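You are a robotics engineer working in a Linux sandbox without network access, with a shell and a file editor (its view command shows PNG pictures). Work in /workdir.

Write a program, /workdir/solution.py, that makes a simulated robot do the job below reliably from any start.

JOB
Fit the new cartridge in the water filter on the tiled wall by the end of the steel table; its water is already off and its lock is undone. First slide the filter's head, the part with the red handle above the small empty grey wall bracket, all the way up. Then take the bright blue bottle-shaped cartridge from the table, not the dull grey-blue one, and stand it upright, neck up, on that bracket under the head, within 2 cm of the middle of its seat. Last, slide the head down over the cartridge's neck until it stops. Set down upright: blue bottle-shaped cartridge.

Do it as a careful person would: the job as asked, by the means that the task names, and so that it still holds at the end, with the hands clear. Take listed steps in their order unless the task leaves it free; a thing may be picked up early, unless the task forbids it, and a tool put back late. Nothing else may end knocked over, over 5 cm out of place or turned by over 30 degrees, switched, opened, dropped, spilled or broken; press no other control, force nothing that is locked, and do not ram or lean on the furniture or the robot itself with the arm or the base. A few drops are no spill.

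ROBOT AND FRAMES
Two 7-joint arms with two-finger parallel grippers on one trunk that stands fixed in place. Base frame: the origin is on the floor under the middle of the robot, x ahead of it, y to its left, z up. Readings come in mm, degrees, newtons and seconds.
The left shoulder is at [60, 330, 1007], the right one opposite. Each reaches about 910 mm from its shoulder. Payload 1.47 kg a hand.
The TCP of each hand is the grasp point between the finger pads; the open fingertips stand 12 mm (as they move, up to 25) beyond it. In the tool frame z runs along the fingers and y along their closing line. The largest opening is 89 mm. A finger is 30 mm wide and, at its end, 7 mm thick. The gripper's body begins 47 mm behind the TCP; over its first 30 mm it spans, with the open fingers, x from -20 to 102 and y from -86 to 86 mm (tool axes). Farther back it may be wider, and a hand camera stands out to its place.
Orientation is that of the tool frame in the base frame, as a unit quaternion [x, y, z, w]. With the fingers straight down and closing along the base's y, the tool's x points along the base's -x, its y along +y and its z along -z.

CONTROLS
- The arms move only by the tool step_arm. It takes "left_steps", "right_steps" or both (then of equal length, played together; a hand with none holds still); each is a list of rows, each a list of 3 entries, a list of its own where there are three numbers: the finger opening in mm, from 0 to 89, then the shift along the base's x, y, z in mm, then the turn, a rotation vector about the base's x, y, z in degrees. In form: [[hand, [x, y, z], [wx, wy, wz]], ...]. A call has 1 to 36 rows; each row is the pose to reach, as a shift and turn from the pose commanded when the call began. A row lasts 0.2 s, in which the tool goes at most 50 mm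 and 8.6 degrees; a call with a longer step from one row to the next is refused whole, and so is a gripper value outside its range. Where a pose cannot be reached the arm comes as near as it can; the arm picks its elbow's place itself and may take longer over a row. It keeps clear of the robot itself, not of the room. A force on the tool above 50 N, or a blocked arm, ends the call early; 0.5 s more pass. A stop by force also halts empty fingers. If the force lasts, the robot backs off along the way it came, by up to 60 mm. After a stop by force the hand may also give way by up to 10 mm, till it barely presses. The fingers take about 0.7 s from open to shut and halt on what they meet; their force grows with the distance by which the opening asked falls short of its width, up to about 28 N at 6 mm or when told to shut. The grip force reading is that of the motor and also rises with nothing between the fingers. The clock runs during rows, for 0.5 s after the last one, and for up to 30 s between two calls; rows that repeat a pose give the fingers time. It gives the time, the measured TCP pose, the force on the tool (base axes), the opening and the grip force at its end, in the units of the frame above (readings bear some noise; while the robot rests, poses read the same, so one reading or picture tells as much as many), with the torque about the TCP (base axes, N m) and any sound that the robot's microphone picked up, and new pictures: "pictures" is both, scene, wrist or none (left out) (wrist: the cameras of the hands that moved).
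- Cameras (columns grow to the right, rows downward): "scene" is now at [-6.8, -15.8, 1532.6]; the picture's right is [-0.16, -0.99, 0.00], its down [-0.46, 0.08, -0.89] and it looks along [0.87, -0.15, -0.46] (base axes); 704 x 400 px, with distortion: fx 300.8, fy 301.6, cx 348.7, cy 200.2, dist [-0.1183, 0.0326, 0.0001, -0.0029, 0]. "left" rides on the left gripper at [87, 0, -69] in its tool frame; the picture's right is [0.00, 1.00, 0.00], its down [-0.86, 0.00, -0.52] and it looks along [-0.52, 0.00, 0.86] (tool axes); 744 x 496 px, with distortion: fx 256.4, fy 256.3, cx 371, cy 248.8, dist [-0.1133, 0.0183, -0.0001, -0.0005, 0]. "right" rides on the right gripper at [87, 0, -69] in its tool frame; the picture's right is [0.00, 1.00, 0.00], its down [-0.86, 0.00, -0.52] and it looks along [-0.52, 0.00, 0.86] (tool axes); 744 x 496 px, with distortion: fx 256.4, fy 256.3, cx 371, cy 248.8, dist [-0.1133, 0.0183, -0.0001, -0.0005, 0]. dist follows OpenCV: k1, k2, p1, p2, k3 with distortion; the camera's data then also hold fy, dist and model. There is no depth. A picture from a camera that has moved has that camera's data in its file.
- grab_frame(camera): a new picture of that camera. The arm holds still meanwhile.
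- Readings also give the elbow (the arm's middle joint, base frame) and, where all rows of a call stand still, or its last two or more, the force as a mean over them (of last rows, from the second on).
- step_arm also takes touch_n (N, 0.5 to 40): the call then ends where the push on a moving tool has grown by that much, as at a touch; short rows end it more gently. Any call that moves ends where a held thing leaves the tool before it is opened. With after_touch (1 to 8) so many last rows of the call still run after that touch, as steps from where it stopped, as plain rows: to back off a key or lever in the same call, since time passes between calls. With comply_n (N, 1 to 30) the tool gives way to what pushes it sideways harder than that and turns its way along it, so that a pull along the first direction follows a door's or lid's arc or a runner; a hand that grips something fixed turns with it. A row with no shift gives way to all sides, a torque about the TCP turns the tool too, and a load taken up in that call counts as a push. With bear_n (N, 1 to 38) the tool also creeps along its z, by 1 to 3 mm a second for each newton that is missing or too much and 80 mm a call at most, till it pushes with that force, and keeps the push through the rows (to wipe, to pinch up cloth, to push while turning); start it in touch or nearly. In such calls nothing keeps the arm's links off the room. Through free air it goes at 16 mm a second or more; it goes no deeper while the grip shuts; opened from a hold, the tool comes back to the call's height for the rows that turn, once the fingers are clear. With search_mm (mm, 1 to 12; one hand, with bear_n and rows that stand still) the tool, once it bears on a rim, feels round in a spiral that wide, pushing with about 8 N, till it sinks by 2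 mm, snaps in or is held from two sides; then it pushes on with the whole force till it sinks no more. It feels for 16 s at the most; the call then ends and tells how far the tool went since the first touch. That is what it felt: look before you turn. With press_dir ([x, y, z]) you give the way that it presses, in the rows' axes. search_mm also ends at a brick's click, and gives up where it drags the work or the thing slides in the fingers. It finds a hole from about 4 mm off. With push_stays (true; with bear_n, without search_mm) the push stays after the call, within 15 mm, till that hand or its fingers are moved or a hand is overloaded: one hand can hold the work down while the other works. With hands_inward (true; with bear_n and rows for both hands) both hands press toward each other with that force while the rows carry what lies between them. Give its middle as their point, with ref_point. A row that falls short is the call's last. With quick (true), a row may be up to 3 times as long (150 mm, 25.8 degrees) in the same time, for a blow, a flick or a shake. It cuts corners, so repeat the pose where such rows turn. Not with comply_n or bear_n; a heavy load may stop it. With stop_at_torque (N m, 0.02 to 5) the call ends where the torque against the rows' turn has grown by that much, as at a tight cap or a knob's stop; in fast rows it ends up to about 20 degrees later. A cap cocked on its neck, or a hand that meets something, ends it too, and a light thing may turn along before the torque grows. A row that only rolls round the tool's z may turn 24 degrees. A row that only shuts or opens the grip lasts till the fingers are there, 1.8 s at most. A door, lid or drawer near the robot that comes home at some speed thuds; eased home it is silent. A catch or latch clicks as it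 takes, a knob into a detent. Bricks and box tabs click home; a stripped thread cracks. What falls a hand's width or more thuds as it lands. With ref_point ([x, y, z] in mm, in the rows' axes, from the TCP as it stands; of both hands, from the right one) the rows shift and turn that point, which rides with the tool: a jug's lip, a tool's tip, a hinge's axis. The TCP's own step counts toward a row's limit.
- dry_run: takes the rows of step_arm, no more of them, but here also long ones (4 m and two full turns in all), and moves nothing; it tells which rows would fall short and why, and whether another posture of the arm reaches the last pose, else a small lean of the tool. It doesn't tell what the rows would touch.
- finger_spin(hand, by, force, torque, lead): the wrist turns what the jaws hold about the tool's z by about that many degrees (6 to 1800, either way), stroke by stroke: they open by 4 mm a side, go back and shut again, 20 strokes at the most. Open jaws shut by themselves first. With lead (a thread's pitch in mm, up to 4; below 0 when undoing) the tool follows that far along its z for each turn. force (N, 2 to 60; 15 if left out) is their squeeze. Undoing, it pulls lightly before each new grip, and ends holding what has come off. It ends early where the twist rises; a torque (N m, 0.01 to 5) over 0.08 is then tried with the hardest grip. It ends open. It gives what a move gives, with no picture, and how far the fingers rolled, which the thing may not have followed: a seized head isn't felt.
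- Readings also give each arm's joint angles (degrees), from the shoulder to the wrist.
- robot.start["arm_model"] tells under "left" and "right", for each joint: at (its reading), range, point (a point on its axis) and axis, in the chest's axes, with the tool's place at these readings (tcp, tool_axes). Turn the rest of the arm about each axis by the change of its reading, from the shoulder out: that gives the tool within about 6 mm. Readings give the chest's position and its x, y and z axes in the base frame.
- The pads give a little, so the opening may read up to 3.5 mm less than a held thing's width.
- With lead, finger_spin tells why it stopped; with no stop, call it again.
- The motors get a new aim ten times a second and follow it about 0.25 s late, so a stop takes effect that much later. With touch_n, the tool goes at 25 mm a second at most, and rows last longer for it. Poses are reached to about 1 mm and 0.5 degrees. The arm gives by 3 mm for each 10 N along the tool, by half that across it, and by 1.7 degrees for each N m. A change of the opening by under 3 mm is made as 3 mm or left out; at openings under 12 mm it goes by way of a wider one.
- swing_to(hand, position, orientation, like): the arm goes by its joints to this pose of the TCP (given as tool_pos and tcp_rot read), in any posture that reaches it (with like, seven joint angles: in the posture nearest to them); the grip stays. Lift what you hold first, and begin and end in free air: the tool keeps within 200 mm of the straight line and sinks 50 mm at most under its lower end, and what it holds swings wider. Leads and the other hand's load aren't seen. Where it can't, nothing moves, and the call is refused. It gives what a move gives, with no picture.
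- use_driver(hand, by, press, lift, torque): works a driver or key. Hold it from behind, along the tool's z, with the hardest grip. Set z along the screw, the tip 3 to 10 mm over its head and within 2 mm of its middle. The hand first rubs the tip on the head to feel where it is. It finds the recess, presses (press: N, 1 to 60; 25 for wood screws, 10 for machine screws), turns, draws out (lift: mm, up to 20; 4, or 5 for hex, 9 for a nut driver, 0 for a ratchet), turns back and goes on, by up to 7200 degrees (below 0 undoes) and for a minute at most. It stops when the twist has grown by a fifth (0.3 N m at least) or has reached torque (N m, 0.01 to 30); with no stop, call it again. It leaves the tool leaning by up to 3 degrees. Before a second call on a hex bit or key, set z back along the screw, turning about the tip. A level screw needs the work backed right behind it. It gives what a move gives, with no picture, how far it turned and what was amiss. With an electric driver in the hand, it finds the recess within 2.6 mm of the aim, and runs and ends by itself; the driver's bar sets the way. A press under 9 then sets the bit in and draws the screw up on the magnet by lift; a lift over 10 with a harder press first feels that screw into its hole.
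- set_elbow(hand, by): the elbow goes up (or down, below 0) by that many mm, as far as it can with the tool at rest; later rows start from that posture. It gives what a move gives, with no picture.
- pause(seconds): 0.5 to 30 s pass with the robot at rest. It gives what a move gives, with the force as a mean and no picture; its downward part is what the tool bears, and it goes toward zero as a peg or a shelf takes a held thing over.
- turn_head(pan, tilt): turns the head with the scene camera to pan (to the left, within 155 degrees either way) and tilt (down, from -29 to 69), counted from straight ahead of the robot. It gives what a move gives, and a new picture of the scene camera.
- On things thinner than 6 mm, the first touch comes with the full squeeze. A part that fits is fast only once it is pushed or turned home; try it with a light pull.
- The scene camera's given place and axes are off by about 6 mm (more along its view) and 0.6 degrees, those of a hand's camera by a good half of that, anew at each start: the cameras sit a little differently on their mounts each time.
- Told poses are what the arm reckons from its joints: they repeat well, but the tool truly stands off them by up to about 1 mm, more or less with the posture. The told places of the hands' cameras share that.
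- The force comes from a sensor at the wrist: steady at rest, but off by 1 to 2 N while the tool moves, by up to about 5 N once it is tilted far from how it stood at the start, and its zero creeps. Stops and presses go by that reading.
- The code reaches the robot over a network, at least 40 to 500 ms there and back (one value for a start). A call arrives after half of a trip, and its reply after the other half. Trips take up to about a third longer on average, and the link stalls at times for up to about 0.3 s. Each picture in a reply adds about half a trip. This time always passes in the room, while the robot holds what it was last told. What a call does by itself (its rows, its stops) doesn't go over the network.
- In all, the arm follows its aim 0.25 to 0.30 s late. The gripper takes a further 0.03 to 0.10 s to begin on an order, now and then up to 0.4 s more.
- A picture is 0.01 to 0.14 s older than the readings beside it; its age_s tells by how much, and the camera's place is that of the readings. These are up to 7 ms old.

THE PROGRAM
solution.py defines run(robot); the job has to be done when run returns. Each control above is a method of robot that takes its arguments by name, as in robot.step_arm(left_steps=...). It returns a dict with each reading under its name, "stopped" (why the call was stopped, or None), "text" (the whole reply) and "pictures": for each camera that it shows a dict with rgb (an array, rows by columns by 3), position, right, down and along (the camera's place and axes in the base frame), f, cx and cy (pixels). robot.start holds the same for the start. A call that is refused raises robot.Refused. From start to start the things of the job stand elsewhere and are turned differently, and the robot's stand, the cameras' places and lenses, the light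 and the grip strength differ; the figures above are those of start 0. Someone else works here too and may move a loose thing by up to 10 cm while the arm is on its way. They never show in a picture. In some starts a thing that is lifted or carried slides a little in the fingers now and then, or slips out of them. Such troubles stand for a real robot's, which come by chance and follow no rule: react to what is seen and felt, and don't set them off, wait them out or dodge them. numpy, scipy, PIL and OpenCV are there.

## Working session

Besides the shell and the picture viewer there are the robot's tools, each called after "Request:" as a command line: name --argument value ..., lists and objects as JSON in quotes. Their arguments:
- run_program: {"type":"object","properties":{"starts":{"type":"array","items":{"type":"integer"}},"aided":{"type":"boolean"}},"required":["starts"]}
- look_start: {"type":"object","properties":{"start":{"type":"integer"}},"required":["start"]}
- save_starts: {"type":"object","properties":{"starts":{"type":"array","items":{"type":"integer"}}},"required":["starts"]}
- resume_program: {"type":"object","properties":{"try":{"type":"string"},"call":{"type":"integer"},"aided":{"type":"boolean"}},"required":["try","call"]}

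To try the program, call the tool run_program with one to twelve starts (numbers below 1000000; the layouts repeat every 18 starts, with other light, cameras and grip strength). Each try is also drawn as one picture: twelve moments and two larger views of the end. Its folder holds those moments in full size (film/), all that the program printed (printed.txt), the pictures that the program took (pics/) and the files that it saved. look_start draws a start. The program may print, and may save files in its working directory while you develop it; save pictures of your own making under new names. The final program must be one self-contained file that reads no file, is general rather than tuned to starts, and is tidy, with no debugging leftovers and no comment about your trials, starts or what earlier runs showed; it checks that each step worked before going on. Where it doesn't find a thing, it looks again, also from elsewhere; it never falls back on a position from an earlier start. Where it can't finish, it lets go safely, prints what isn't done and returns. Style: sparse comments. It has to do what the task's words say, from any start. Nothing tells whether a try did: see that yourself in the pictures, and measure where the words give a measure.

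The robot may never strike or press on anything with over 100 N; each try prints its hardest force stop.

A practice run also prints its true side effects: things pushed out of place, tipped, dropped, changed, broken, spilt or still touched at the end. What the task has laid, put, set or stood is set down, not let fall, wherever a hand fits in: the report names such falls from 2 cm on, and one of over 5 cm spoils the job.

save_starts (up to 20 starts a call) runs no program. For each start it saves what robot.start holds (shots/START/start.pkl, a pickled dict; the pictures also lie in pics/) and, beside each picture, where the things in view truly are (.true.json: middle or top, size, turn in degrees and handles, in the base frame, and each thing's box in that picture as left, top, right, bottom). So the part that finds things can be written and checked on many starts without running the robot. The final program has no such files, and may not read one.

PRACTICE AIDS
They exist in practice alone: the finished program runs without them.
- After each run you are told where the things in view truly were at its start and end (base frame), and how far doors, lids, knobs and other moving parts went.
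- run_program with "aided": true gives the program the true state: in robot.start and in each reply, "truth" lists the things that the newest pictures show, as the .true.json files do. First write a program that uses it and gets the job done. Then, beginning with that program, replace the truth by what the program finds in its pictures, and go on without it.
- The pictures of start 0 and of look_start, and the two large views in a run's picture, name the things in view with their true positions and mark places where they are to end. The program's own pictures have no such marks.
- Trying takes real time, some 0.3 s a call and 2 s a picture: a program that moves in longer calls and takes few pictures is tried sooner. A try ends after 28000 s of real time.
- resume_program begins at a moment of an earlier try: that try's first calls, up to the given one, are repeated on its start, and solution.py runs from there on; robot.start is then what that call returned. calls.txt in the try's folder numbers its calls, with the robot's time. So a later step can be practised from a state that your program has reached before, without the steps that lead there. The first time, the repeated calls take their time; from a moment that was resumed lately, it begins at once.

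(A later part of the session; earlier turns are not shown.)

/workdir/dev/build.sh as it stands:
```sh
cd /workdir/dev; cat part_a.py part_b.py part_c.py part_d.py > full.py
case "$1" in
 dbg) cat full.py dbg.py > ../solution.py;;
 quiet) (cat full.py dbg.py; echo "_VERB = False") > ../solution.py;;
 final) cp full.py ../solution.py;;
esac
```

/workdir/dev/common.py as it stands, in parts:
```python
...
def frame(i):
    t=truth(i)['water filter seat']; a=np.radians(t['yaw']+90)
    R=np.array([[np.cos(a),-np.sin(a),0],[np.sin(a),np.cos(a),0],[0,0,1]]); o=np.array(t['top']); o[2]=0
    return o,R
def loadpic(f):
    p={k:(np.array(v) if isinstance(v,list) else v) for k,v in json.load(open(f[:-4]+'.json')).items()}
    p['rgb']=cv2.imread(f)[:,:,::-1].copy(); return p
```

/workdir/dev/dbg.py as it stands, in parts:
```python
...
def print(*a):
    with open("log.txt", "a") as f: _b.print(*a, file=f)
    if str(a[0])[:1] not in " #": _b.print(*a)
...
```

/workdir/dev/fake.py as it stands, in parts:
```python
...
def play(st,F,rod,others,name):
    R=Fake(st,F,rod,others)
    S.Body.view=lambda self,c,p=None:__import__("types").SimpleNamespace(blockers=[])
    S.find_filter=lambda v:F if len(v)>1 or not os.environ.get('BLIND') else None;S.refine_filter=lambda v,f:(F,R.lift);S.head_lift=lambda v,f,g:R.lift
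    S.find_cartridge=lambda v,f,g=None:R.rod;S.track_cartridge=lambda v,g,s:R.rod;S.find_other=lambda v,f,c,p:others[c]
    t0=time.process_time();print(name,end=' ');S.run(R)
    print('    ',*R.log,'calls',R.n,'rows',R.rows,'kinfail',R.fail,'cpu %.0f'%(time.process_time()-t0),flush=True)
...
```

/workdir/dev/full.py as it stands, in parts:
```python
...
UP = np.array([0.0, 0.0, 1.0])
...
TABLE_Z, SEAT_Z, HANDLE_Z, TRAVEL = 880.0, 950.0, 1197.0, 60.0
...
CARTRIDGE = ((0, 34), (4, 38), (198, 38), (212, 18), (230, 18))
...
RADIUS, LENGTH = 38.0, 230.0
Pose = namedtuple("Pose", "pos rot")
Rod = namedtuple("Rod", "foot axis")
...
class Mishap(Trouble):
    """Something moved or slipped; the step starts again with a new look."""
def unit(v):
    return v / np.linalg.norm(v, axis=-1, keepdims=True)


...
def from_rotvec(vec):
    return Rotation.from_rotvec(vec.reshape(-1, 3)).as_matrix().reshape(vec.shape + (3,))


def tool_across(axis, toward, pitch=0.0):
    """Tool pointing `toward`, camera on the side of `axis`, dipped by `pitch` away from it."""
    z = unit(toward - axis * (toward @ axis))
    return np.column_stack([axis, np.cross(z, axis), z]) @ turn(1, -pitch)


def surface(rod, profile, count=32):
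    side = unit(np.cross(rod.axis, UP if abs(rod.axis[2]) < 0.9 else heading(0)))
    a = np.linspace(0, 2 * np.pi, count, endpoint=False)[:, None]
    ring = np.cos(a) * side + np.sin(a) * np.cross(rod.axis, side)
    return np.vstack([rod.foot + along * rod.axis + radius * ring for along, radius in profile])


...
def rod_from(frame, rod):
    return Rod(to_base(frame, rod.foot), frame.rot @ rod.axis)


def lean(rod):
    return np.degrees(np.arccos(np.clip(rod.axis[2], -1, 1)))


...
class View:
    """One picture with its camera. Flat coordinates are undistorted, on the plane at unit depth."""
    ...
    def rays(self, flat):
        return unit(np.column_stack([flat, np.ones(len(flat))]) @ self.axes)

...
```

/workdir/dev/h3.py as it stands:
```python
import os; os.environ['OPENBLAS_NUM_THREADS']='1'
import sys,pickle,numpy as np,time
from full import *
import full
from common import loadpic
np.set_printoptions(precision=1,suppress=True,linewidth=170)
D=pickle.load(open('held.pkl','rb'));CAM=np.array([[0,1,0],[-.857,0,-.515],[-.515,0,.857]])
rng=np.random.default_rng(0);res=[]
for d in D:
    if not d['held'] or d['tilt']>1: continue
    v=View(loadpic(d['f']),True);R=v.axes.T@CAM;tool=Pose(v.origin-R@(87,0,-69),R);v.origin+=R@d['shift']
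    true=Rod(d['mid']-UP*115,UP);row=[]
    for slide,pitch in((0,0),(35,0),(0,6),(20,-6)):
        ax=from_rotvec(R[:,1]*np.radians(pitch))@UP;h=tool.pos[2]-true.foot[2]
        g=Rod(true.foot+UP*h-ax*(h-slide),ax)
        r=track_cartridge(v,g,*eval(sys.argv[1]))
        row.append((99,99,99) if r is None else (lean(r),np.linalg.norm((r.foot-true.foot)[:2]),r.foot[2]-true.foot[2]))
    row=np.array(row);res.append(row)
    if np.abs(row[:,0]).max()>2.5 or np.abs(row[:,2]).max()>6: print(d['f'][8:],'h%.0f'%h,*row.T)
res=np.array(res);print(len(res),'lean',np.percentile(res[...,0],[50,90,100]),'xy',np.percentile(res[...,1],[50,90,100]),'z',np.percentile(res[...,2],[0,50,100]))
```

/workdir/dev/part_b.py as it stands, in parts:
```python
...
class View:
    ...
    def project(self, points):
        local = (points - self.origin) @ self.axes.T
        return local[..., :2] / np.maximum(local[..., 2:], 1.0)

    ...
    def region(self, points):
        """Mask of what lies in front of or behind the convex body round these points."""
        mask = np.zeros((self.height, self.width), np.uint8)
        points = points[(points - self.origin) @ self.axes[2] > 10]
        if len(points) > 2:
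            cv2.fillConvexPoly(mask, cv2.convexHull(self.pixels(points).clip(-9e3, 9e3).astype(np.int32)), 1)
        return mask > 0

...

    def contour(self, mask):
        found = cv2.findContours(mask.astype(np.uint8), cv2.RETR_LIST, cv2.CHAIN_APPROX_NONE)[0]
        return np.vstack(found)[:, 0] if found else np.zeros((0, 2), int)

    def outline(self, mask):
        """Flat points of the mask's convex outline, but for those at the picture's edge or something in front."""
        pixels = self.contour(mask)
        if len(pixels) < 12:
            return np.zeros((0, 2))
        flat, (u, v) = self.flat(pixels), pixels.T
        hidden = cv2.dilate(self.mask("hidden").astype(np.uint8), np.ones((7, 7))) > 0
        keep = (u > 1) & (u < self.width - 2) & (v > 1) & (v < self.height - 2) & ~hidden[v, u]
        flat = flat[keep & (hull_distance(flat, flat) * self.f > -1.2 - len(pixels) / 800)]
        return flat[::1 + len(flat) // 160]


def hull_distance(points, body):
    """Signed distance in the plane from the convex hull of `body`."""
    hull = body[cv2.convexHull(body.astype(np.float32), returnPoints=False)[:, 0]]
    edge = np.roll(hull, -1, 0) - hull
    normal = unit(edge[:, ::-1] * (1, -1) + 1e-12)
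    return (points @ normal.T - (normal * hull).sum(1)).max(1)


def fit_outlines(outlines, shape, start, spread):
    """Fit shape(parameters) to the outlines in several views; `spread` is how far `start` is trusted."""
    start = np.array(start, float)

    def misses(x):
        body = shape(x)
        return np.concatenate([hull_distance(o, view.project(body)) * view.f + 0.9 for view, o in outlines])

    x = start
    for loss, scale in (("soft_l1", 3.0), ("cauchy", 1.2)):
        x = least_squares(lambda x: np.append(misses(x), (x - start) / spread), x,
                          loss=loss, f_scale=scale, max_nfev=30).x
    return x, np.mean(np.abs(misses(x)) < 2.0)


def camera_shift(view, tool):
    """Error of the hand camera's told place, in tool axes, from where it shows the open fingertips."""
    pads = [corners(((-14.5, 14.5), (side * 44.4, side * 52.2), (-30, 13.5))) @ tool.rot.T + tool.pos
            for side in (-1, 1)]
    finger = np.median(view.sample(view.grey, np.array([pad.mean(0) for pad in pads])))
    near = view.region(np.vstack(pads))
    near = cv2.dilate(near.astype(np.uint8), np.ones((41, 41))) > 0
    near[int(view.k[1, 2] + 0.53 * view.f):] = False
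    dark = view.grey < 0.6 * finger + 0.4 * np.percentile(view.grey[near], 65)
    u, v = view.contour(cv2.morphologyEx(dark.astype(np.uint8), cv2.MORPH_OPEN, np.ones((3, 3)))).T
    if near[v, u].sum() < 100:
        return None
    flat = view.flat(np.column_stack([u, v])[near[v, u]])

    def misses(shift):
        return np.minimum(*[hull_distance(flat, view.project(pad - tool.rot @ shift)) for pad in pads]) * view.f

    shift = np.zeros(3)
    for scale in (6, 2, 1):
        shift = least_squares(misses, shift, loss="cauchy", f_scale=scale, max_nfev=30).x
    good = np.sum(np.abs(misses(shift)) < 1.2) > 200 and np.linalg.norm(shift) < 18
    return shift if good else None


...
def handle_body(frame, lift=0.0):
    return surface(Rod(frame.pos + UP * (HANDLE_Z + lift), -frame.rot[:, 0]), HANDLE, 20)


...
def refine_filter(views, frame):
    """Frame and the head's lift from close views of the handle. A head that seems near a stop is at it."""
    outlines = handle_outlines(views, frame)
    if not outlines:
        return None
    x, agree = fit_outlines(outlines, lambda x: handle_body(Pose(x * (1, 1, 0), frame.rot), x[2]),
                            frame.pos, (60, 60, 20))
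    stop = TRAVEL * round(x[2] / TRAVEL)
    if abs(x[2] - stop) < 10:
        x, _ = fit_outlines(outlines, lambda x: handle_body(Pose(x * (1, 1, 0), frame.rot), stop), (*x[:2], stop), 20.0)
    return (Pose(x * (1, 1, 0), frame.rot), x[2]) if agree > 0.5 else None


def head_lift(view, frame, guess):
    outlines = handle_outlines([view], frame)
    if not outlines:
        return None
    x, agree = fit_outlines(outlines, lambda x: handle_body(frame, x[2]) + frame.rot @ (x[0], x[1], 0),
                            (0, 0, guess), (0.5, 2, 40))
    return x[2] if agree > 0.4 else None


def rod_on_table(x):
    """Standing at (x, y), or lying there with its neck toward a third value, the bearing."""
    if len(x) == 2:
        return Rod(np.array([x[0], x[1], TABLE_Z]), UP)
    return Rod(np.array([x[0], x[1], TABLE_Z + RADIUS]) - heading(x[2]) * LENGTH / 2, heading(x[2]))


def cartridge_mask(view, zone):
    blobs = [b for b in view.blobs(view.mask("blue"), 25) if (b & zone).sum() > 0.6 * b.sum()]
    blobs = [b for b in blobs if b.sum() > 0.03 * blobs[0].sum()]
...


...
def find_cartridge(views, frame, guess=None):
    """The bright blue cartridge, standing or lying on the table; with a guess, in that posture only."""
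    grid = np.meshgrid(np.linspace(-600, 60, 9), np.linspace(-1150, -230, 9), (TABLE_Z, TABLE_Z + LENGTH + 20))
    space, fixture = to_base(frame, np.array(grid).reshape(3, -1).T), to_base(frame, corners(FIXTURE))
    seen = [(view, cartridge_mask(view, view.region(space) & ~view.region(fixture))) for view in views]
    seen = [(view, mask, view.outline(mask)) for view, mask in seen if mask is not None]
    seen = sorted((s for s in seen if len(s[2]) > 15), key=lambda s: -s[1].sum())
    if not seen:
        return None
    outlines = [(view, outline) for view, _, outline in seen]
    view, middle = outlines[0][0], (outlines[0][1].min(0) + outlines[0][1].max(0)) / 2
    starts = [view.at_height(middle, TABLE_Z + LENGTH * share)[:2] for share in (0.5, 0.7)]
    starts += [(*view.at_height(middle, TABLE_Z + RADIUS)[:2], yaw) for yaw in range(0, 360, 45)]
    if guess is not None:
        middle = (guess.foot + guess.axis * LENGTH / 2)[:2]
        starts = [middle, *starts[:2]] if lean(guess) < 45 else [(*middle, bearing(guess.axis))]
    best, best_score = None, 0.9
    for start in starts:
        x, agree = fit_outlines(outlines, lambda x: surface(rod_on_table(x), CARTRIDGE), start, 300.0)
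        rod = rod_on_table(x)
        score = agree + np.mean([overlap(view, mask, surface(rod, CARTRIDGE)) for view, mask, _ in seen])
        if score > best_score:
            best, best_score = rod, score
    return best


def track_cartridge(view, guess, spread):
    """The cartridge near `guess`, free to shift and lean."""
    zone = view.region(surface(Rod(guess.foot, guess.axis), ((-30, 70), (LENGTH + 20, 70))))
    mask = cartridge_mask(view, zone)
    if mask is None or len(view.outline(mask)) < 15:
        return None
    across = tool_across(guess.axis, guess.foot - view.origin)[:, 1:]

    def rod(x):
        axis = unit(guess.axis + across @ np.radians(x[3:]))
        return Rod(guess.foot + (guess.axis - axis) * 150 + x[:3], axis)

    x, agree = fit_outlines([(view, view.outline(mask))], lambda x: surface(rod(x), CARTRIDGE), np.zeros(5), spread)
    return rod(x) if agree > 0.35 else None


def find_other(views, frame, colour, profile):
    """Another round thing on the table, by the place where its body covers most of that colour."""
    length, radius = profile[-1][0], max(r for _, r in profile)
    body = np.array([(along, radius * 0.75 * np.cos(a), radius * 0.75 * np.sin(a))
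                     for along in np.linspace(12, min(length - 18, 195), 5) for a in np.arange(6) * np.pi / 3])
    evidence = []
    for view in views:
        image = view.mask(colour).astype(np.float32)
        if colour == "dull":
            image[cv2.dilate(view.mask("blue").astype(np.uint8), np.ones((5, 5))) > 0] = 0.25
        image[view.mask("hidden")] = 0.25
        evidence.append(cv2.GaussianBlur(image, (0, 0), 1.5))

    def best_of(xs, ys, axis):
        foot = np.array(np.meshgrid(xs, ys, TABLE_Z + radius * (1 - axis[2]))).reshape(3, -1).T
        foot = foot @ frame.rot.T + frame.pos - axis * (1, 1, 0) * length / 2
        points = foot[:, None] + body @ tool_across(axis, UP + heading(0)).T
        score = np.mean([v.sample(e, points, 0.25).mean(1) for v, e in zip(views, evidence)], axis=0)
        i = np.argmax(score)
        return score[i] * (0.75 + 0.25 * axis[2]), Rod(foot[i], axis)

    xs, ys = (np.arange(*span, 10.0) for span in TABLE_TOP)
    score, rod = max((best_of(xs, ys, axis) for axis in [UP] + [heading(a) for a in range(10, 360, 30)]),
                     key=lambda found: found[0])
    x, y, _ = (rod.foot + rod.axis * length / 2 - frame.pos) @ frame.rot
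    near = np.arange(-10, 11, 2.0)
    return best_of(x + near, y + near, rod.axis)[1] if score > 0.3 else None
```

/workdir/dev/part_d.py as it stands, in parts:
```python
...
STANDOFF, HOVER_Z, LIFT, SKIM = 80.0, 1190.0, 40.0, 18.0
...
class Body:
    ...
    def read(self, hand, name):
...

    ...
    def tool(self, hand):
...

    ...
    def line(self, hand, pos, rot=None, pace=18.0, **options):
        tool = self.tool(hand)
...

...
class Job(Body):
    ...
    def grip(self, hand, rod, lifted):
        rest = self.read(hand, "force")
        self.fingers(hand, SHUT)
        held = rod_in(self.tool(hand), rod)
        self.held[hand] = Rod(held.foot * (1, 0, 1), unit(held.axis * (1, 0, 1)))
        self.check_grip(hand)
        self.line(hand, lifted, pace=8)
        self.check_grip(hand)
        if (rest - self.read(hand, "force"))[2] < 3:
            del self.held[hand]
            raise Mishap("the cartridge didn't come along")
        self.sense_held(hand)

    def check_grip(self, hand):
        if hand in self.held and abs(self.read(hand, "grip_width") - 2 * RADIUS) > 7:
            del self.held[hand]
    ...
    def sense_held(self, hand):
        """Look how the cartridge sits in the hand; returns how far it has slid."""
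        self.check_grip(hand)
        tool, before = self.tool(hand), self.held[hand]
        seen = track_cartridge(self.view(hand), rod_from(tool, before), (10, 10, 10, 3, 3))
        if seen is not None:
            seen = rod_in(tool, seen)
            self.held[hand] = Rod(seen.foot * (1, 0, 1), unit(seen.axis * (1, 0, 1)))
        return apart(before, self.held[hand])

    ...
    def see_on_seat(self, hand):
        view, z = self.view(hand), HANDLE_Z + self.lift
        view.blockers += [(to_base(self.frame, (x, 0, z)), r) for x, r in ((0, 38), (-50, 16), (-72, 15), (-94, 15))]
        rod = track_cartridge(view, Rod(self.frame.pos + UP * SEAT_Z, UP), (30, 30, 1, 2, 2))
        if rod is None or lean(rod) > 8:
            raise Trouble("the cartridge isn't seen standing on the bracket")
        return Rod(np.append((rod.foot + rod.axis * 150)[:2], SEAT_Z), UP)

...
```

```bash
cd /workdir/dev; cp part_b.py part_b.old; python3 - <<'E'
s=open('part_b.py').read()
a=s.index('    def outline(self, mask):');b=s.index('def hull_distance')
s=s[:a]+'''    def free(self, pixels):
        """Which pixels are neither at the picture's edge nor next to something in front."""
        u, v = pixels.T
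        hidden = cv2.dilate(self.mask("hidden").astype(np.uint8), np.ones((7, 7))) > 0
        return (u > 1) & (u < self.width - 2) & (v > 1) & (v < self.height - 2) & ~hidden[v, u]

    def outline(self, mask):
        """Flat points of the mask's convex outline."""
        pixels = self.contour(mask)
        if len(pixels) < 12:
            return np.zeros((0, 2))
        flat = self.flat(pixels)
        flat = flat[self.free(pixels) & (hull_distance(flat, flat) * self.f > -1.2 - len(pixels) / 800)]
        return flat[::1 + len(flat) // 160]

    def upper_outline(self, mask, rod):
        """Flat points of the whole outline but for edges that face the rod's foot, as the label's does."""
        pixels = self.contour(mask, cv2.RETR_EXTERNAL)
        inward = unit(np.roll(pixels, 5, 0) - np.roll(pixels, -5, 0) + 1e-9)[:, ::-1] * (-1, 1)
        low, high = self.pixels(rod.foot + rod.axis * np.array([[120], [190]]))
        flat = self.flat(pixels)[self.free(pixels) & (inward @ unit(high - low) < 0.6)]
        return flat[::1 + len(flat) // 160]


'''+s[b:]
s=s.replace('''    def contour(self, mask):
        found = cv2.findContours(mask.astype(np.uint8), cv2.RETR_LIST, cv2.CHAIN_APPROX_NONE)[0]''','''    def contour(self, mask, mode=cv2.RETR_LIST):
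        found = cv2.findContours(mask.astype(np.uint8), mode, cv2.CHAIN_APPROX_NONE)[0]''')
a=s.index('def fit_outlines');b=s.index('def camera_shift')
s=s[:a]+'''def fit_outlines(outlines, shape, start, spread, expected=None):
    """Fit the convex parts shape(parameters) to outlines in several views; also gives the share that agrees."""
    x = np.array(start, float)
    expected = x if expected is None else expected

    def misses(x):
        parts = shape(x)
        return np.concatenate([np.min([hull_distance(o, view.project(part)) for part in parts], axis=0) * view.f + 0.9
                               for view, o in outlines])

    for loss, scale in (("soft_l1", 3.0), ("cauchy", 1.2)):
        x = least_squares(lambda x: np.append(misses(x), np.repeat((x - expected) / spread, 20)), x,
                          loss=loss, f_scale=scale, max_nfev=30).x
    return x, np.mean(np.abs(misses(x)) < 2.0)


'''+s[b:]
s=s.replace('''    x, agree = fit_outlines(outlines, lambda x: handle_body(Pose(x * (1, 1, 0), frame.rot), x[2]),
                            frame.pos, (60, 60, 20))''','''    x, agree = fit_outlines(outlines, lambda x: [handle_body(Pose(x * (1, 1, 0), frame.rot), x[2])],
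                            frame.pos, (200, 200, 80))''')
s=s.replace('''        x, _ = fit_outlines(outlines, lambda x: handle_body(Pose(x * (1, 1, 0), frame.rot), stop), (*x[:2], stop), 20.0)''','''        x, _ = fit_outlines(outlines, lambda x: [handle_body(Pose(x * (1, 1, 0), frame.rot), stop)],
                            (*x[:2], stop), 80.0)''')
s=s.replace('''lambda x: handle_body(frame, x[2]) + frame.rot @ (x[0], x[1], 0),
                            (0, 0, guess), (0.5, 2, 40))''','''lambda x: [handle_body(frame, x[2]) + frame.rot @ (x[0], x[1], 0)],
                            (0, 0, guess), (1, 6, 150))''')
s=s.replace("lambda x: surface(rod_on_table(x), CARTRIDGE), start, 300.0)","lambda x: [surface(rod_on_table(x), CARTRIDGE)], start, 1000.0)")
a=s.index('def track_cartridge');b=s.index('def find_other')
s=s[:a]+'''def track_cartridge(view, guess, pivot, spread, slides=(0,)):
    """The cartridge near `guess`, shifted along its axis, sideways and in depth, and leant about the pivot's height."""
    mask = cartridge_mask(view, view.region(surface(guess, ((-30, 70), (LENGTH + 20, 70)))))
    outline = () if mask is None else view.upper_outline(mask, guess)
    if len(outline) < 15:
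        return None
    axes = tool_across(guess.axis, guess.foot - view.origin)

    def rod(x):
        axis = unit(guess.axis + axes[:, 1:] @ np.radians(x[3:]))
        return Rod(guess.foot + (guess.axis - axis) * pivot + axes @ x[:3], axis)

    x, agree = max((fit_outlines([(view, outline)], lambda x: [surface(rod(x), CARTRIDGE[:4]),
                                                               surface(rod(x), CARTRIDGE[3:])],
                                 (slide, 0, 0, 0, 0), spread, np.zeros(5)) for slide in slides), key=lambda fit: fit[1])
    return rod(x) if agree > 0.45 else None


'''+s[b:]
open('part_b.py','w').write(s)
E
sh build.sh dbg; sed -i 's/r=track_cartridge(v,g,\*eval/r=track_cartridge(v,g,h-slide,*eval/' h3.py
time python3 h3.py '[(100,5,3,3,3),(0,-20,-40)]'
```

```text
012_start1/pics/055_left.png h172 [1.3 1.  4.5 1.8] [ 5.1  4.2 16.   7.1] [-1.7 -1.7 -0.8 -1.5]
012_start1/pics/062_left.png h172 [2.3 1.8 3.4 2.1] [ 8.7  6.7 12.6  7.7] [-2.7 -2.7 -2.6 -2.7]
012_start2/pics/102_left.png h177 [1.8 0.9 3.5 3.3] [ 6.9  2.8 13.  10.9] [0.9 0.5 1.3 0.8]
012_start3/pics/066_right.png h118 [0.8 1.1 0.6 4.2] [2.3 1.3 3.  8.6] [1.7 1.7 1.7 1.4]
012_start3/pics/069_right.png h118 [1.3 1.6 3.7 4.6] [ 0.7  0.6  7.1 10. ] [1.6 1.6 1.  1.4]
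48 lean [0.6 1.5 4.6] xy [ 4.3  7.1 16. ] z [-2.7 -1.   2. ]
real	0m44.911s
user	0m44.906s
sys	0m0.216s
```

```bash
cd /workdir/dev; cat > h4.py <<'E'
exec(open('h3.py').read().split('for d in D:')[0])
for d in D:
    if d['held'] and d['tilt']<=1: continue
    v=View(loadpic(d['f']),True);R=v.axes.T@CAM;tool=Pose(v.origin-R@(87,0,-69),R);v.origin+=R@d['shift']
    if d['held']:
        row=[]
        for pitch in ((0,) if d['tilt']<60 else (70,90,105)):
            ax=UP if d['tilt']<60 else from_rotvec(R[:,1]*np.radians(pitch-90))@unit(R[:,0]*(1,1,0))
            h=115+np.linalg.norm(tool.pos-d['mid']);g=Rod(tool.pos+2*R[:,2]-ax*h,ax)
            r=track_cartridge(v,g,h,(100,5,3,3,3),(0,-20,-40));row.append(r and (round(lean(r),1),r.foot+r.axis*115-d['mid']))
        print(d['f'][8:],d['tilt'],row)
    else:
        row=[];dn=tool.pos[2]>1170
        fw=unit(R[:,2]*(1,1,0));v.blockers+=[(np.append(d['mid'][:2],1197 if dn else 1257)+fw*x,r) for x,r in ((0,38),(-50,16),(-72,15),(-94,15))]
        for off in ((0,0,0),(15,-15,0),(-20,0,0)):
            r=track_cartridge(v,Rod(np.append(d['mid'][:2],950)+off,UP),150,(2,100,100,3,3));row.append(r and (float(round(lean(r),1)),(r.foot+r.axis*150-d['mid'])[:2]))
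        print('seat',d['f'][8:],*row)
E
python3 h4.py | sed 's/array//g; s/np.float64//g'
```

```text
seat 009_start17/pics/110_left.png (0.8, ([3.6, 1.4])) (0.8, ([3.6, 1.4])) (0.8, ([3.5, 1.3]))
seat 009_start17/pics/125_left.png (0.6, ([ 4.3, -1.2])) (0.6, ([ 4.3, -1.2])) (0.6, ([ 4.2, -1.2]))
009_start7/pics/059_right.png 6 [((5.6), ([ 3.8, -0.3, -2.5]))]
seat 009_start7/pics/071_right.png (1.0, ([ 2.8, -0.2])) (1.0, ([ 2.8, -0.2])) (1.0, ([ 2.8, -0.2]))
seat 009_start7/pics/086_right.png (0.1, ([ 2.8, -0.3])) (0.1, ([ 2.8, -0.3])) (0.1, ([ 2.8, -0.3]))
seat 009_start9/pics/105_right.png (0.0, ([3.4, 0.1])) (0.0, ([3.4, 0.1])) (0.0, ([3.4, 0.1]))
seat 009_start9/pics/120_right.png (0.3, ([3.5, 0.2])) (0.3, ([3.5, 0.2])) (0.3, ([3.5, 0.2]))
012_start1/pics/058_left.png 2 [((3.6), ([ 5. ,  1.3, -2.4]))]
seat 012_start1/pics/106_left.png (0.5, ([2.6, 3. ])) (0.5, ([2.7, 3. ])) (0.5, ([2.6, 3. ]))
seat 012_start1/pics/122_left.png (0.6, ([3.6, 4. ])) (0.6, ([3.6, 4. ])) (0.6, ([3.6, 4. ]))
012_start10/pics/064_right.png 11 [((10.4), ([ 4.2, -0.5, -1.8]))]
seat 012_start10/pics/076_right.png (0.6, ([3.5, 0.2])) (0.6, ([3.4, 0.2])) (0.6, ([3.5, 0.2]))
seat 012_start10/pics/092_right.png (0.6, ([ 3.9, -0.1])) (0.6, ([ 4. , -0.1])) (0.6, ([ 3.9, -0.1]))
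012_start14/pics/069_left.png 10 [((8.6), ([ 3.5,  2.2, -2.5]))]
seat 012_start14/pics/080_left.png (0.4, ([2.5, 1.1])) (0.4, ([2.5, 1.2])) (0.5, ([2.5, 1.1]))
seat 012_start14/pics/096_left.png (0.1, ([2.4, 1.1])) (12.3, ([6.3, 4.2])) (0.1, ([2.4, 1.1]))
012_start2/pics/069_left.png 5 [((9.0), ([ 6.1,  8.2, -1.4]))]
012_start2/pics/072_left.png 4 [((1.1), ([ 7.3,  8.5, -2.4]))]
012_start2/pics/105_left.png 4 [((6.6), ([ 5.7,  5.8, -1.1]))]
012_start2/pics/108_left.png 2 [((1.2), ([ 6. ,  7.2, -1.8]))]
seat 012_start2/pics/150_left.png (0.2, ([2.1, 2.7])) (0.2, ([2. , 2.6])) (0.2, ([2.1, 2.7]))
seat 012_start2/pics/166_left.png (11.6, ([6.8, 5.7])) (11.6, ([6.7, 5.7])) (11.5, ([6.8, 5.8]))
012_start3/pics/062_right.png 90 [((89.3), ([ 2.1, -2. , -4. ])), ((89.3), ([ 2.1, -2. , -4. ])), ((88.8), ([ 2. , -2. , -4.5]))]
seat 012_start3/pics/114_left.png (0.1, ([ 2.2, -1.5])) (0.1, ([ 2.2, -1.5])) (0.1, ([ 2.2, -1.5]))
seat 012_start3/pics/131_left.png (0.7, ([ 4.3, -1. ])) (0.7, ([ 4.3, -1. ])) (0.7, ([ 4.3, -1. ]))
012_start4/pics/068_left.png 17 [((16.4), ([ 0. , -4.4, -2.3]))]
012_start4/pics/071_left.png 9 [((7.5), ([-0.3, -5.2, -2.3]))]
012_start4/pics/105_left.png 31 [((29.3), ([ 5.2, -1.6, -3.3]))]
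seat 012_start4/pics/150_left.png (0.3, ([3. , 1.6])) (0.3, ([3.1, 1.6])) (0.3, ([3. , 1.5]))
seat 012_start4/pics/166_left.png (11.2, ([5.8, 6.7])) (11.2, ([5.9, 6.7])) (11.1, ([5.8, 6.8]))
```

```bash
cd /workdir/dev; cat > h5.py <<'E'
exec(open('h3.py').read().split('for d in D:')[0])
out=[]
for d in D:
    if not any(a in d['f'] for a in sys.argv[1:]): continue
    v=View(loadpic(d['f']),True);R=v.axes.T@CAM;tool=Pose(v.origin-R@(87,0,-69),R);v.origin+=R@d['shift']
    g=Rod(d['mid']-UP*115,UP)
    if d['held']: r=track_cartridge(v,g,tool.pos[2]-g.foot[2],(100,5,3,3,3))
    else:
        fw=unit(R[:,2]*(1,1,0));v.blockers+=[(np.append(d['mid'][:2],1197 if tool.pos[2]>1170 else 1257)+fw*x,r) for x,r in ((0,38),(-50,16),(-72,15),(-94,15))]
        r=track_cartridge(v,g,150,(2,100,100,3,3))
    m=cartridge_mask(v,v.region(surface(g,((-30,70),(250,70)))));im=v.rgb[:,:,::-1].copy()
    for c,col in((v.mask('hidden'),(0,255,255)),(v.region(surface(r,CARTRIDGE[:4]))|v.region(surface(r,CARTRIDGE[3:])),(0,255,0))):
        cv2.drawContours(im,cv2.findContours(c.astype(np.uint8),cv2.RETR_LIST,cv2.CHAIN_APPROX_NONE)[0],-1,col,1)
    for p in v.pixels(v.origin+v.rays(v.upper_outline(m,g))*100): cv2.circle(im,tuple(p.astype(int).tolist()),1,(0,0,255),-1)
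    out.append(cv2.resize(im[150:496,200:546],None,fx=2,fy=2));print(d['f'],lean(r))
while len(out)%2: out.append(out[0]*0)
cv2.imwrite('/tmp/o.png',np.vstack([np.hstack(out[i:i+2]) for i in range(0,len(out),2)]))
E
python3 h5.py start2/pics/166 start4/pics/166 start2/pics/069 start1/pics/062
```

```text
../runs/012_start1/pics/062_left.png 2.3320238656487717
../runs/012_start2/pics/069_left.png 7.425194517608136
../runs/012_start2/pics/166_left.png 11.5836416535244
../runs/012_start4/pics/166_left.png 11.152673865409643
```

View /tmp/o.png

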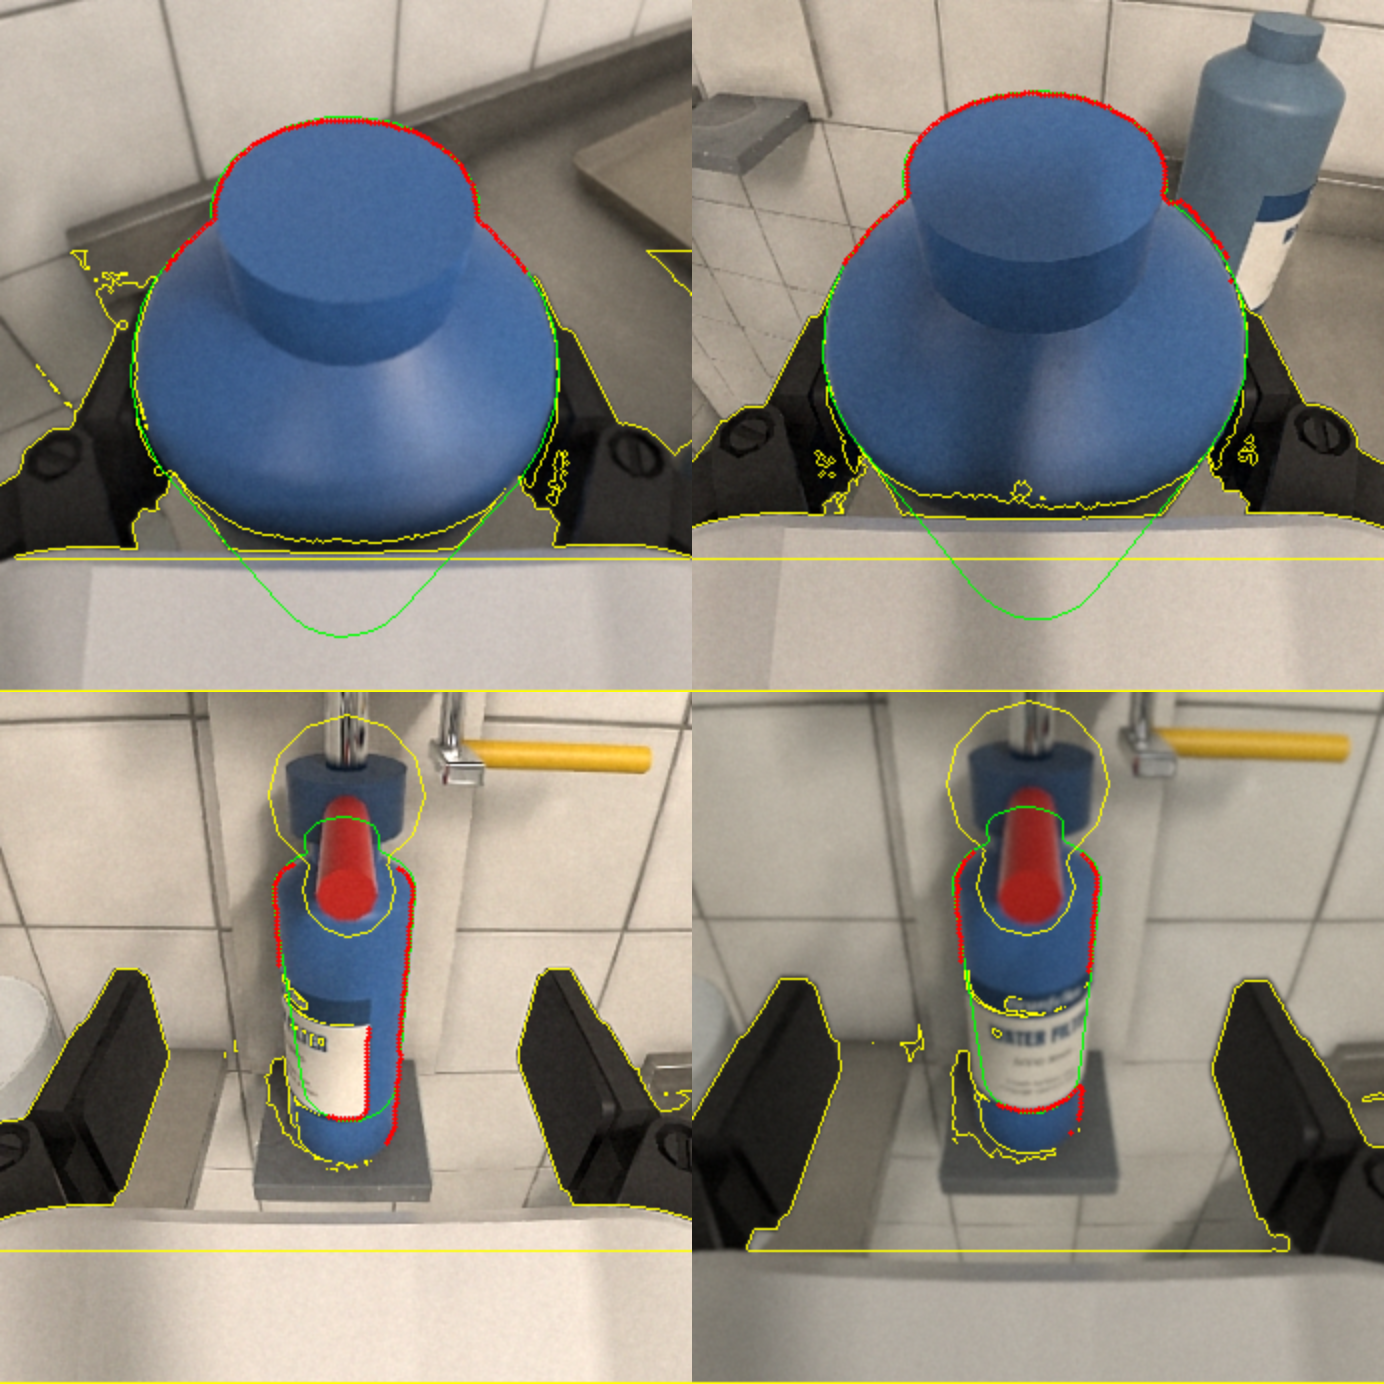

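```bash
cd /workdir/dev; python3 - <<'E'
s=open('part_b.py').read()
a=s.index('def track_cartridge');b=s.index('def find_other')
s=s[:a]+'''def track_cartridge(view, guess, grip=None):
    """The cartridge near `guess`: held at the height `grip`, where it can slide along, or else standing."""
    mask = cartridge_mask(view, view.region(surface(guess, ((-30, 70), (LENGTH + 20, 70)))))
    if mask is None:
        return None
    if grip is None:
        outline, pivot, spread, slides = view.outline(mask), 150, (2, 100, 100, 3, 3), (0,)
        parts = (CARTRIDGE,)
    else:
        outline, pivot, spread, slides = view.upper_outline(mask, guess), grip, (100, 5, 3, 3, 2), (0, -20, -40)
        parts = (CARTRIDGE[:4], CARTRIDGE[3:])
    if len(outline) < 15:
        return None
    axes = tool_across(guess.axis, guess.foot - view.origin)

    def rod(x):
        axis = unit(guess.axis + axes[:, 1:] @ np.radians(x[3:]))
        return Rod(guess.foot + (guess.axis - axis) * pivot + axes @ x[:3], axis)

    fits = [fit_outlines([(view, outline)], lambda x: [surface(rod(x), part) for part in parts],
                         (slide, 0, 0, 0, 0), spread, np.zeros(5)) for slide in slides]
    x, agree = max(fits, key=lambda fit: fit[1])
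    return rod(x) if agree > 0.4 else None


'''+s[b:]
open('part_b.py','w').write(s)
s=open('part_d.py').read()
s=s.replace("seen = track_cartridge(self.view(hand), rod_from(tool, before), (10, 10, 10, 3, 3))","seen = track_cartridge(self.view(hand), rod_from(tool, before), -before.foot @ before.axis)")
s=s.replace("rod = track_cartridge(view, Rod(self.frame.pos + UP * SEAT_Z, UP), (30, 30, 1, 2, 2))","rod = track_cartridge(view, Rod(self.frame.pos + UP * SEAT_Z, UP))")
s=s.replace('''            raise Mishap("the cartridge didn't come along")
        self.sense_held(hand)
''','''            raise Mishap("the cartridge didn't come along")
        slid = self.sense_held(hand)
        if slid > 12 and lifted[2] - self.tool(hand).pos[2] < 5 and self.over_table(hand):
            self.line(hand, lifted + UP * min(slid, LIFT), pace=8)
''') if 0 else s
open('part_d.py','w').write(s)
E
sed -i 's/S.track_cartridge=lambda v,g,s:R.rod/S.track_cartridge=lambda v,g,s=None:R.rod/' fake.py
sed -i 's/r=track_cartridge(v,g,h-slide,\*eval(sys.argv\[1\]))/r=track_cartridge(v,g,h-slide)/' h3.py; sed -i 's/h,(100,5,3,3,3),(0,-20,-40))/h)/; s/,150,(2,100,100,3,3))/)/' h4.py
sh build.sh dbg; python3 h3.py & python3 h4.py | sed 's/array//g; s/np.float64//g' | cut -c1-120; wait
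```

```text
seat 009_start17/pics/110_left.png (0.8, ([3.3, 1.2])) (0.8, ([3.3, 1.2])) (0.8, ([3.3, 1.2]))
seat 009_start17/pics/125_left.png (0.8, ([ 2.5, -1.4])) (0.8, ([ 2.5, -1.4])) (0.8, ([ 2.5, -1.4]))
009_start7/pics/059_right.png 6 [((5.6), ([ 3.9, -0.3, -2.5]))]
seat 009_start7/pics/071_right.png (0.8, ([ 3.1, -0.2])) (0.8, ([ 3.1, -0.2])) (0.8, ([ 3.1, -0.2]))
seat 009_start7/pics/086_right.png (0.1, ([ 2. , -0.3])) (0.1, ([ 2. , -0.3])) (0.1, ([ 2. , -0.3]))
seat 009_start9/pics/105_right.png (0.4, ([3.4, 0.1])) (0.4, ([3.4, 0.1])) (0.4, ([3.4, 0.1]))
seat 009_start9/pics/120_right.png (0.2, ([2.8, 0.2])) (0.2, ([2.8, 0.2])) (0.2, ([2.7, 0.2]))
012_start1/pics/058_left.png 2 [((3.2), ([ 4.5,  1.2, -2.4]))]
seat 012_start1/pics/106_left.png (0.4, ([2.6, 3.1])) (0.4, ([2.6, 3.1])) (0.4, ([2.6, 3.1]))
seat 012_start1/pics/122_left.png (0.5, ([2.7, 3.2])) (0.5, ([2.7, 3.2])) (0.5, ([2.6, 3.2]))
012_start10/pics/064_right.png 11 [((10.4), ([ 4.2, -0.5, -1.8]))]
seat 012_start10/pics/076_right.png (0.6, ([3.6, 0.2])) (0.6, ([3.6, 0.2])) (0.6, ([3.6, 0.2]))
seat 012_start10/pics/092_right.png (0.5, ([ 3.2, -0.2])) (0.5, ([ 3.3, -0.2])) (0.5, ([ 3.2, -0.2]))
012_start14/pics/069_left.png 10 [((8.6), ([ 3.6,  2.2, -2.5]))]
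seat 012_start14/pics/080_left.png (0.2, ([2.6, 1.2])) (0.2, ([2.6, 1.2])) (0.2, ([2.6, 1.2]))
seat 012_start14/pics/096_left.png (0.5, ([1.6, 0.4])) (0.5, ([1.6, 0.4])) (0.5, ([1.6, 0.3]))
012_start2/pics/069_left.png 5 [((8.9), ([ 5.9,  8. , -1.4]))]
012_start2/pics/072_left.png 4 [((1.0), ([ 7.2,  8.3, -2.4]))]
012_start2/pics/105_left.png 4 [((5.8), ([ 4.6,  5.2, -1.3]))]
012_start2/pics/108_left.png 2 [((0.9), ([ 5.6,  6.9, -1.8]))]
seat 012_start2/pics/150_left.png (0.3, ([2. , 2.6])) (0.3, ([2. , 2.6])) (0.3, ([2. , 2.6]))
seat 012_start2/pics/166_left.png (0.3, ([1.3, 1.6])) (0.3, ([1.3, 1.6])) (0.3, ([1.3, 1.6]))
012_start3/pics/062_right.png 90 [((89.3), ([ 2.1, -2. , -4. ])), ((89.4), ([ 2.1, -1.9, -3.9])), ((88.8), ([ 2. , -2. ,
seat 012_start3/pics/114_left.png (0.2, ([ 2.4, -1.5])) (0.2, ([ 2.4, -1.5])) (0.2, ([ 2.4, -1.5]))
seat 012_start3/pics/131_left.png (0.3, ([ 3. , -0.9])) (0.3, ([ 3.1, -0.9])) (0.3, ([ 3. , -0.9]))
012_start4/pics/068_left.png 17 [((16.4), ([ 0. , -4.4, -2.3]))]
012_start4/pics/071_left.png 9 [((7.5), ([-0.3, -5.2, -2.3]))]
012_start4/pics/105_left.png 31 [((29.3), ([ 5.2, -1.6, -3.3]))]
seat 012_start4/pics/150_left.png (0.4, ([3.1, 1.5])) (0.4, ([3.1, 1.5])) (0.4, ([3. , 1.5]))
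seat 012_start4/pics/166_left.png (0.1, ([1.4, 2.8])) (0.1, ([1.4, 2.8])) (0.1, ([1.4, 2.8]))
012_start1/pics/055_left.png h172 [1.1 1.  4.9 2.2] [ 4.4  4.  17.2  8.5] [-1.7 -1.7 -0.8 -1.5]
012_start1/pics/062_left.png h172 [1.9 1.3 3.6 2. ] [ 7.   4.8 13.5  7.5] [-2.8 -2.8 -2.6 -2.7]
012_start2/pics/066_left.png h166 [0.8 0.8 1.7 2.5] [3.8 3.2 8.2 7.1] [-0.9 -0.9 -1.  -0.4]
012_start2/pics/102_left.png h177 [0.9 0.9 3.9 4.4] [ 3.1  2.6 14.5 14.6] [0.4 0.4 1.5 0.8]
012_start2/pics/137_left.png h141 [1.4 1.2 2.5 1.5] [ 8.1  7.5 12.4  8.7] [-2.1 -2.1 -2.1 -2.1]
012_start3/pics/066_right.png h118 [0.6 0.9 0.5 4.4] [2.8 2.1 3.2 9.3] [1.7 1.7 1.8 1.5]
012_start3/pics/069_right.png h118 [0.9 1.2 3.3 4.8] [ 1.9  0.9  5.9 10.6] [1.7 1.6 1.2 1.5]
48 lean [0.5 1.3 4.9] xy [ 4.2  7.  17.2] z [-2.8 -0.9  2. ]
```

```bash
cd /workdir/runs; for s in 1 3 14 2 4 10; do echo "== $s"; awk '/^# strength/{p=1} p{print} /push_to_stop/{p=0}' 012_start$s/log.txt | sed -E 's/ +#[0-9]+ t[0-9.]+ . n[0-9]+ d\[[^]]* ([-0-9.]+) *\] tn([0-9.]{0,4})[^ ]* p\[[^,]*,[^,]*, ([^]]*)\] F(\[[^]]*\]) w[0-9.]+/d\1 tn\2 z\3 F\4/' | cut -c1-60 | grep -v push_to | tr '\n' ';' | cut -c1-700; echo; done; grep set_elbow 012_start2/calls.txt | wc -l; grep set_elbow 012_start4/calls.txt | wc -l
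```

```text
== 1
# strength left [-91. -50.  75. 141.  41. -22.  56.] 43.0;d30. tn40.0 z1215.8 F[1.8, -3.5, -22.4]  ;d30. tn18.6 z1245.1 F[0.1, -4.5, -23.1]  ;d6.6 tn17.9 z1251.2 F[0.6, -3.9, -22.9]  ;d55. tn8.20 z1256.9 F[2.9, -1.0, -11.6] in row 9 (left hand);d-5.8 tn z1256.8 F[4.1, 1.5, -4.1]  ;d-2.8 tn z1256.7 F[5.1, 2.0, -0.9]  ;# strength left [  0.  -3.   8. 120.  71. -58. -57.] 34.0;d-30. tn40.0 z1240.6 F[8.7, 0.1, 20.8]  ;d-30. tn23.9 z1211.1 F[8.1, 0.1, 20.9]  ;d-7.3 tn23.8 z1203.2 F[8.1, 0.0, 21.1]  ;d-55. tn8.0 z1194.5 F[2.3, -0.1, 0.6] in row 11 (left hand):;

== 3
# strength left [ 68.  60. -88.  80. -46. -13. 126.] 27.7;d30. tn40.0 z1211.5 F[-5.8, 0.5, -21.6]  ;d30. tn21.9 z1240.3 F[-8.2, 2.1, -22.7]  ;d9.6 tn20.8 z1249.8 F[-8.5, 2.3, -22.4]  ;d55. tn8.3 z1256.6 F[-3.1, 0.2, -8.7] in row 9 (left hand): ;d-3.7 tn z1256.6 F[0.5, -0.2, -3.2]  ;# strength left [ 67.  60. -78.  70.  63.  -0.  -5.] 28.7;d-30. tn40.0 z1243.8 F[9.7, -3.5, 17.8]  ;d-30. tn25.9 z1215.0 F[4.9, -2.1, 18.5]  ;d-11.4 tn25.2 z1204.5 F[4.6, -1.5, 19.0]  ;d-55. tn8.0 z1194.7 F[-1.3, 0.9, 0.3] in row 11 (left hand):;

== 14
# strength left [-126.  -42.   99.  128.   38.  -45.   32.] ;d30. tn40.0 z1223.1 F[-1.5, -2.4, -15.4]  ;d26.8 tn28.7 z1252.9 F[-1.6, -3.3, -15.7]  ;d55. tn8.00 z1256.1 F[-1.0, -3.6, -11.1] in row 8 (left hand;d-4.4 tn z1255.9 F[-0.4, -2.5, -2.3]  ;# strength left [-110.  -35.   76.  127.   16.  -23.   20.] ;d-30. tn40.0 z1234.5 F[1.0, 0.9, 13.1]  ;d-30. tn31.6 z1204.0 F[-0.5, -0.7, 13.3]  ;d-55. tn8.0 z1193.2 F[-3.1, -2.3, 0.7] in row 12 (left hand);

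== 2
# strength left [-137.  -93.   48.  131.  -53.  -57.  150.] ;d30. tn40.0 z1209.3 F[-4.8, -7.1, -21.4]  ;d30. tn22.1 z1240.2 F[-4.8, -6.2, -20.7]  ;d9.4 tn22.8 z1249.4 F[-5.6, -7.7, -21.0]  ;d55. tn8.39 z1254.7 F[0.7, -0.1, -0.7] in row 8 (left hand):;# strength left [  28.  -28.  -37.  126. -120.   45.  109.] ;d-30. tn40.0 z1239.4 F[2.0, -0.3, 17.4]  ;d-30. tn26.3 z1210.0 F[-0.4, -0.2, 17.3]  ;d-5.7 tn26.4 z1204.2 F[-0.7, -0.9, 17.8]  ;d-55. tn8.0 z1193.5 F[-2.7, -2.2, 1.2] in row 12 (left hand);

== 4
# strength left [-143.  -92.   48.  135.  -46.  -65.  124.] ;d30. tn40.0 z1218.4 F[-2.0, -4.1, -8.7]  ;d30. tn33.7 z1251.3 F[-1.6, -3.3, -8.9]  ;d55. tn8.0 z1254.4 F[-0.6, -2.3, -7.3] in row 6 (left hand):;d-3.6 tn z1253.9 F[1.4, -0.7, 0.4]  ;# strength left [-101.  -48.   63.  118.  145.    5. -104.] ;d-30. tn40.0 z1230.5 F[2.7, -3.1, 8.4]  ;d-26.5 tn36.9 z1204.0 F[3.3, -0.7, 8.6]  ;d-55. tn8.0 z1194.5 F[2.2, -1.7, 1.4] in row 11 (left hand):;

== 10
# strength right [-112.  -60.  100.   77.  -10.   -6.   69.];d30. tn40.0 z1217.2 F[-4.3, -1.2, -15.0]  ;d30. tn29.6 z1247.2 F[-4.7, -0.3, -15.1]  ;d55. tn8.0 z1258.2 F[-0.3, 1.6, -6.0] in row 12 (right hand);d-2.2 tn z1258.1 F[1.3, 0.3, -3.4]  ;# strength right [-115.  -55.  105.   69.   -0.    0.   53.];d-30. tn40.0 z1237.2 F[7.0, 1.5, 11.6]  ;d-30. tn32.4 z1207.6 F[6.4, 2.8, 11.9]  ;d-55. tn7.99 z1196.2 F[1.3, 1.3, 0.0] in row 13 (right hand);

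8
8
```

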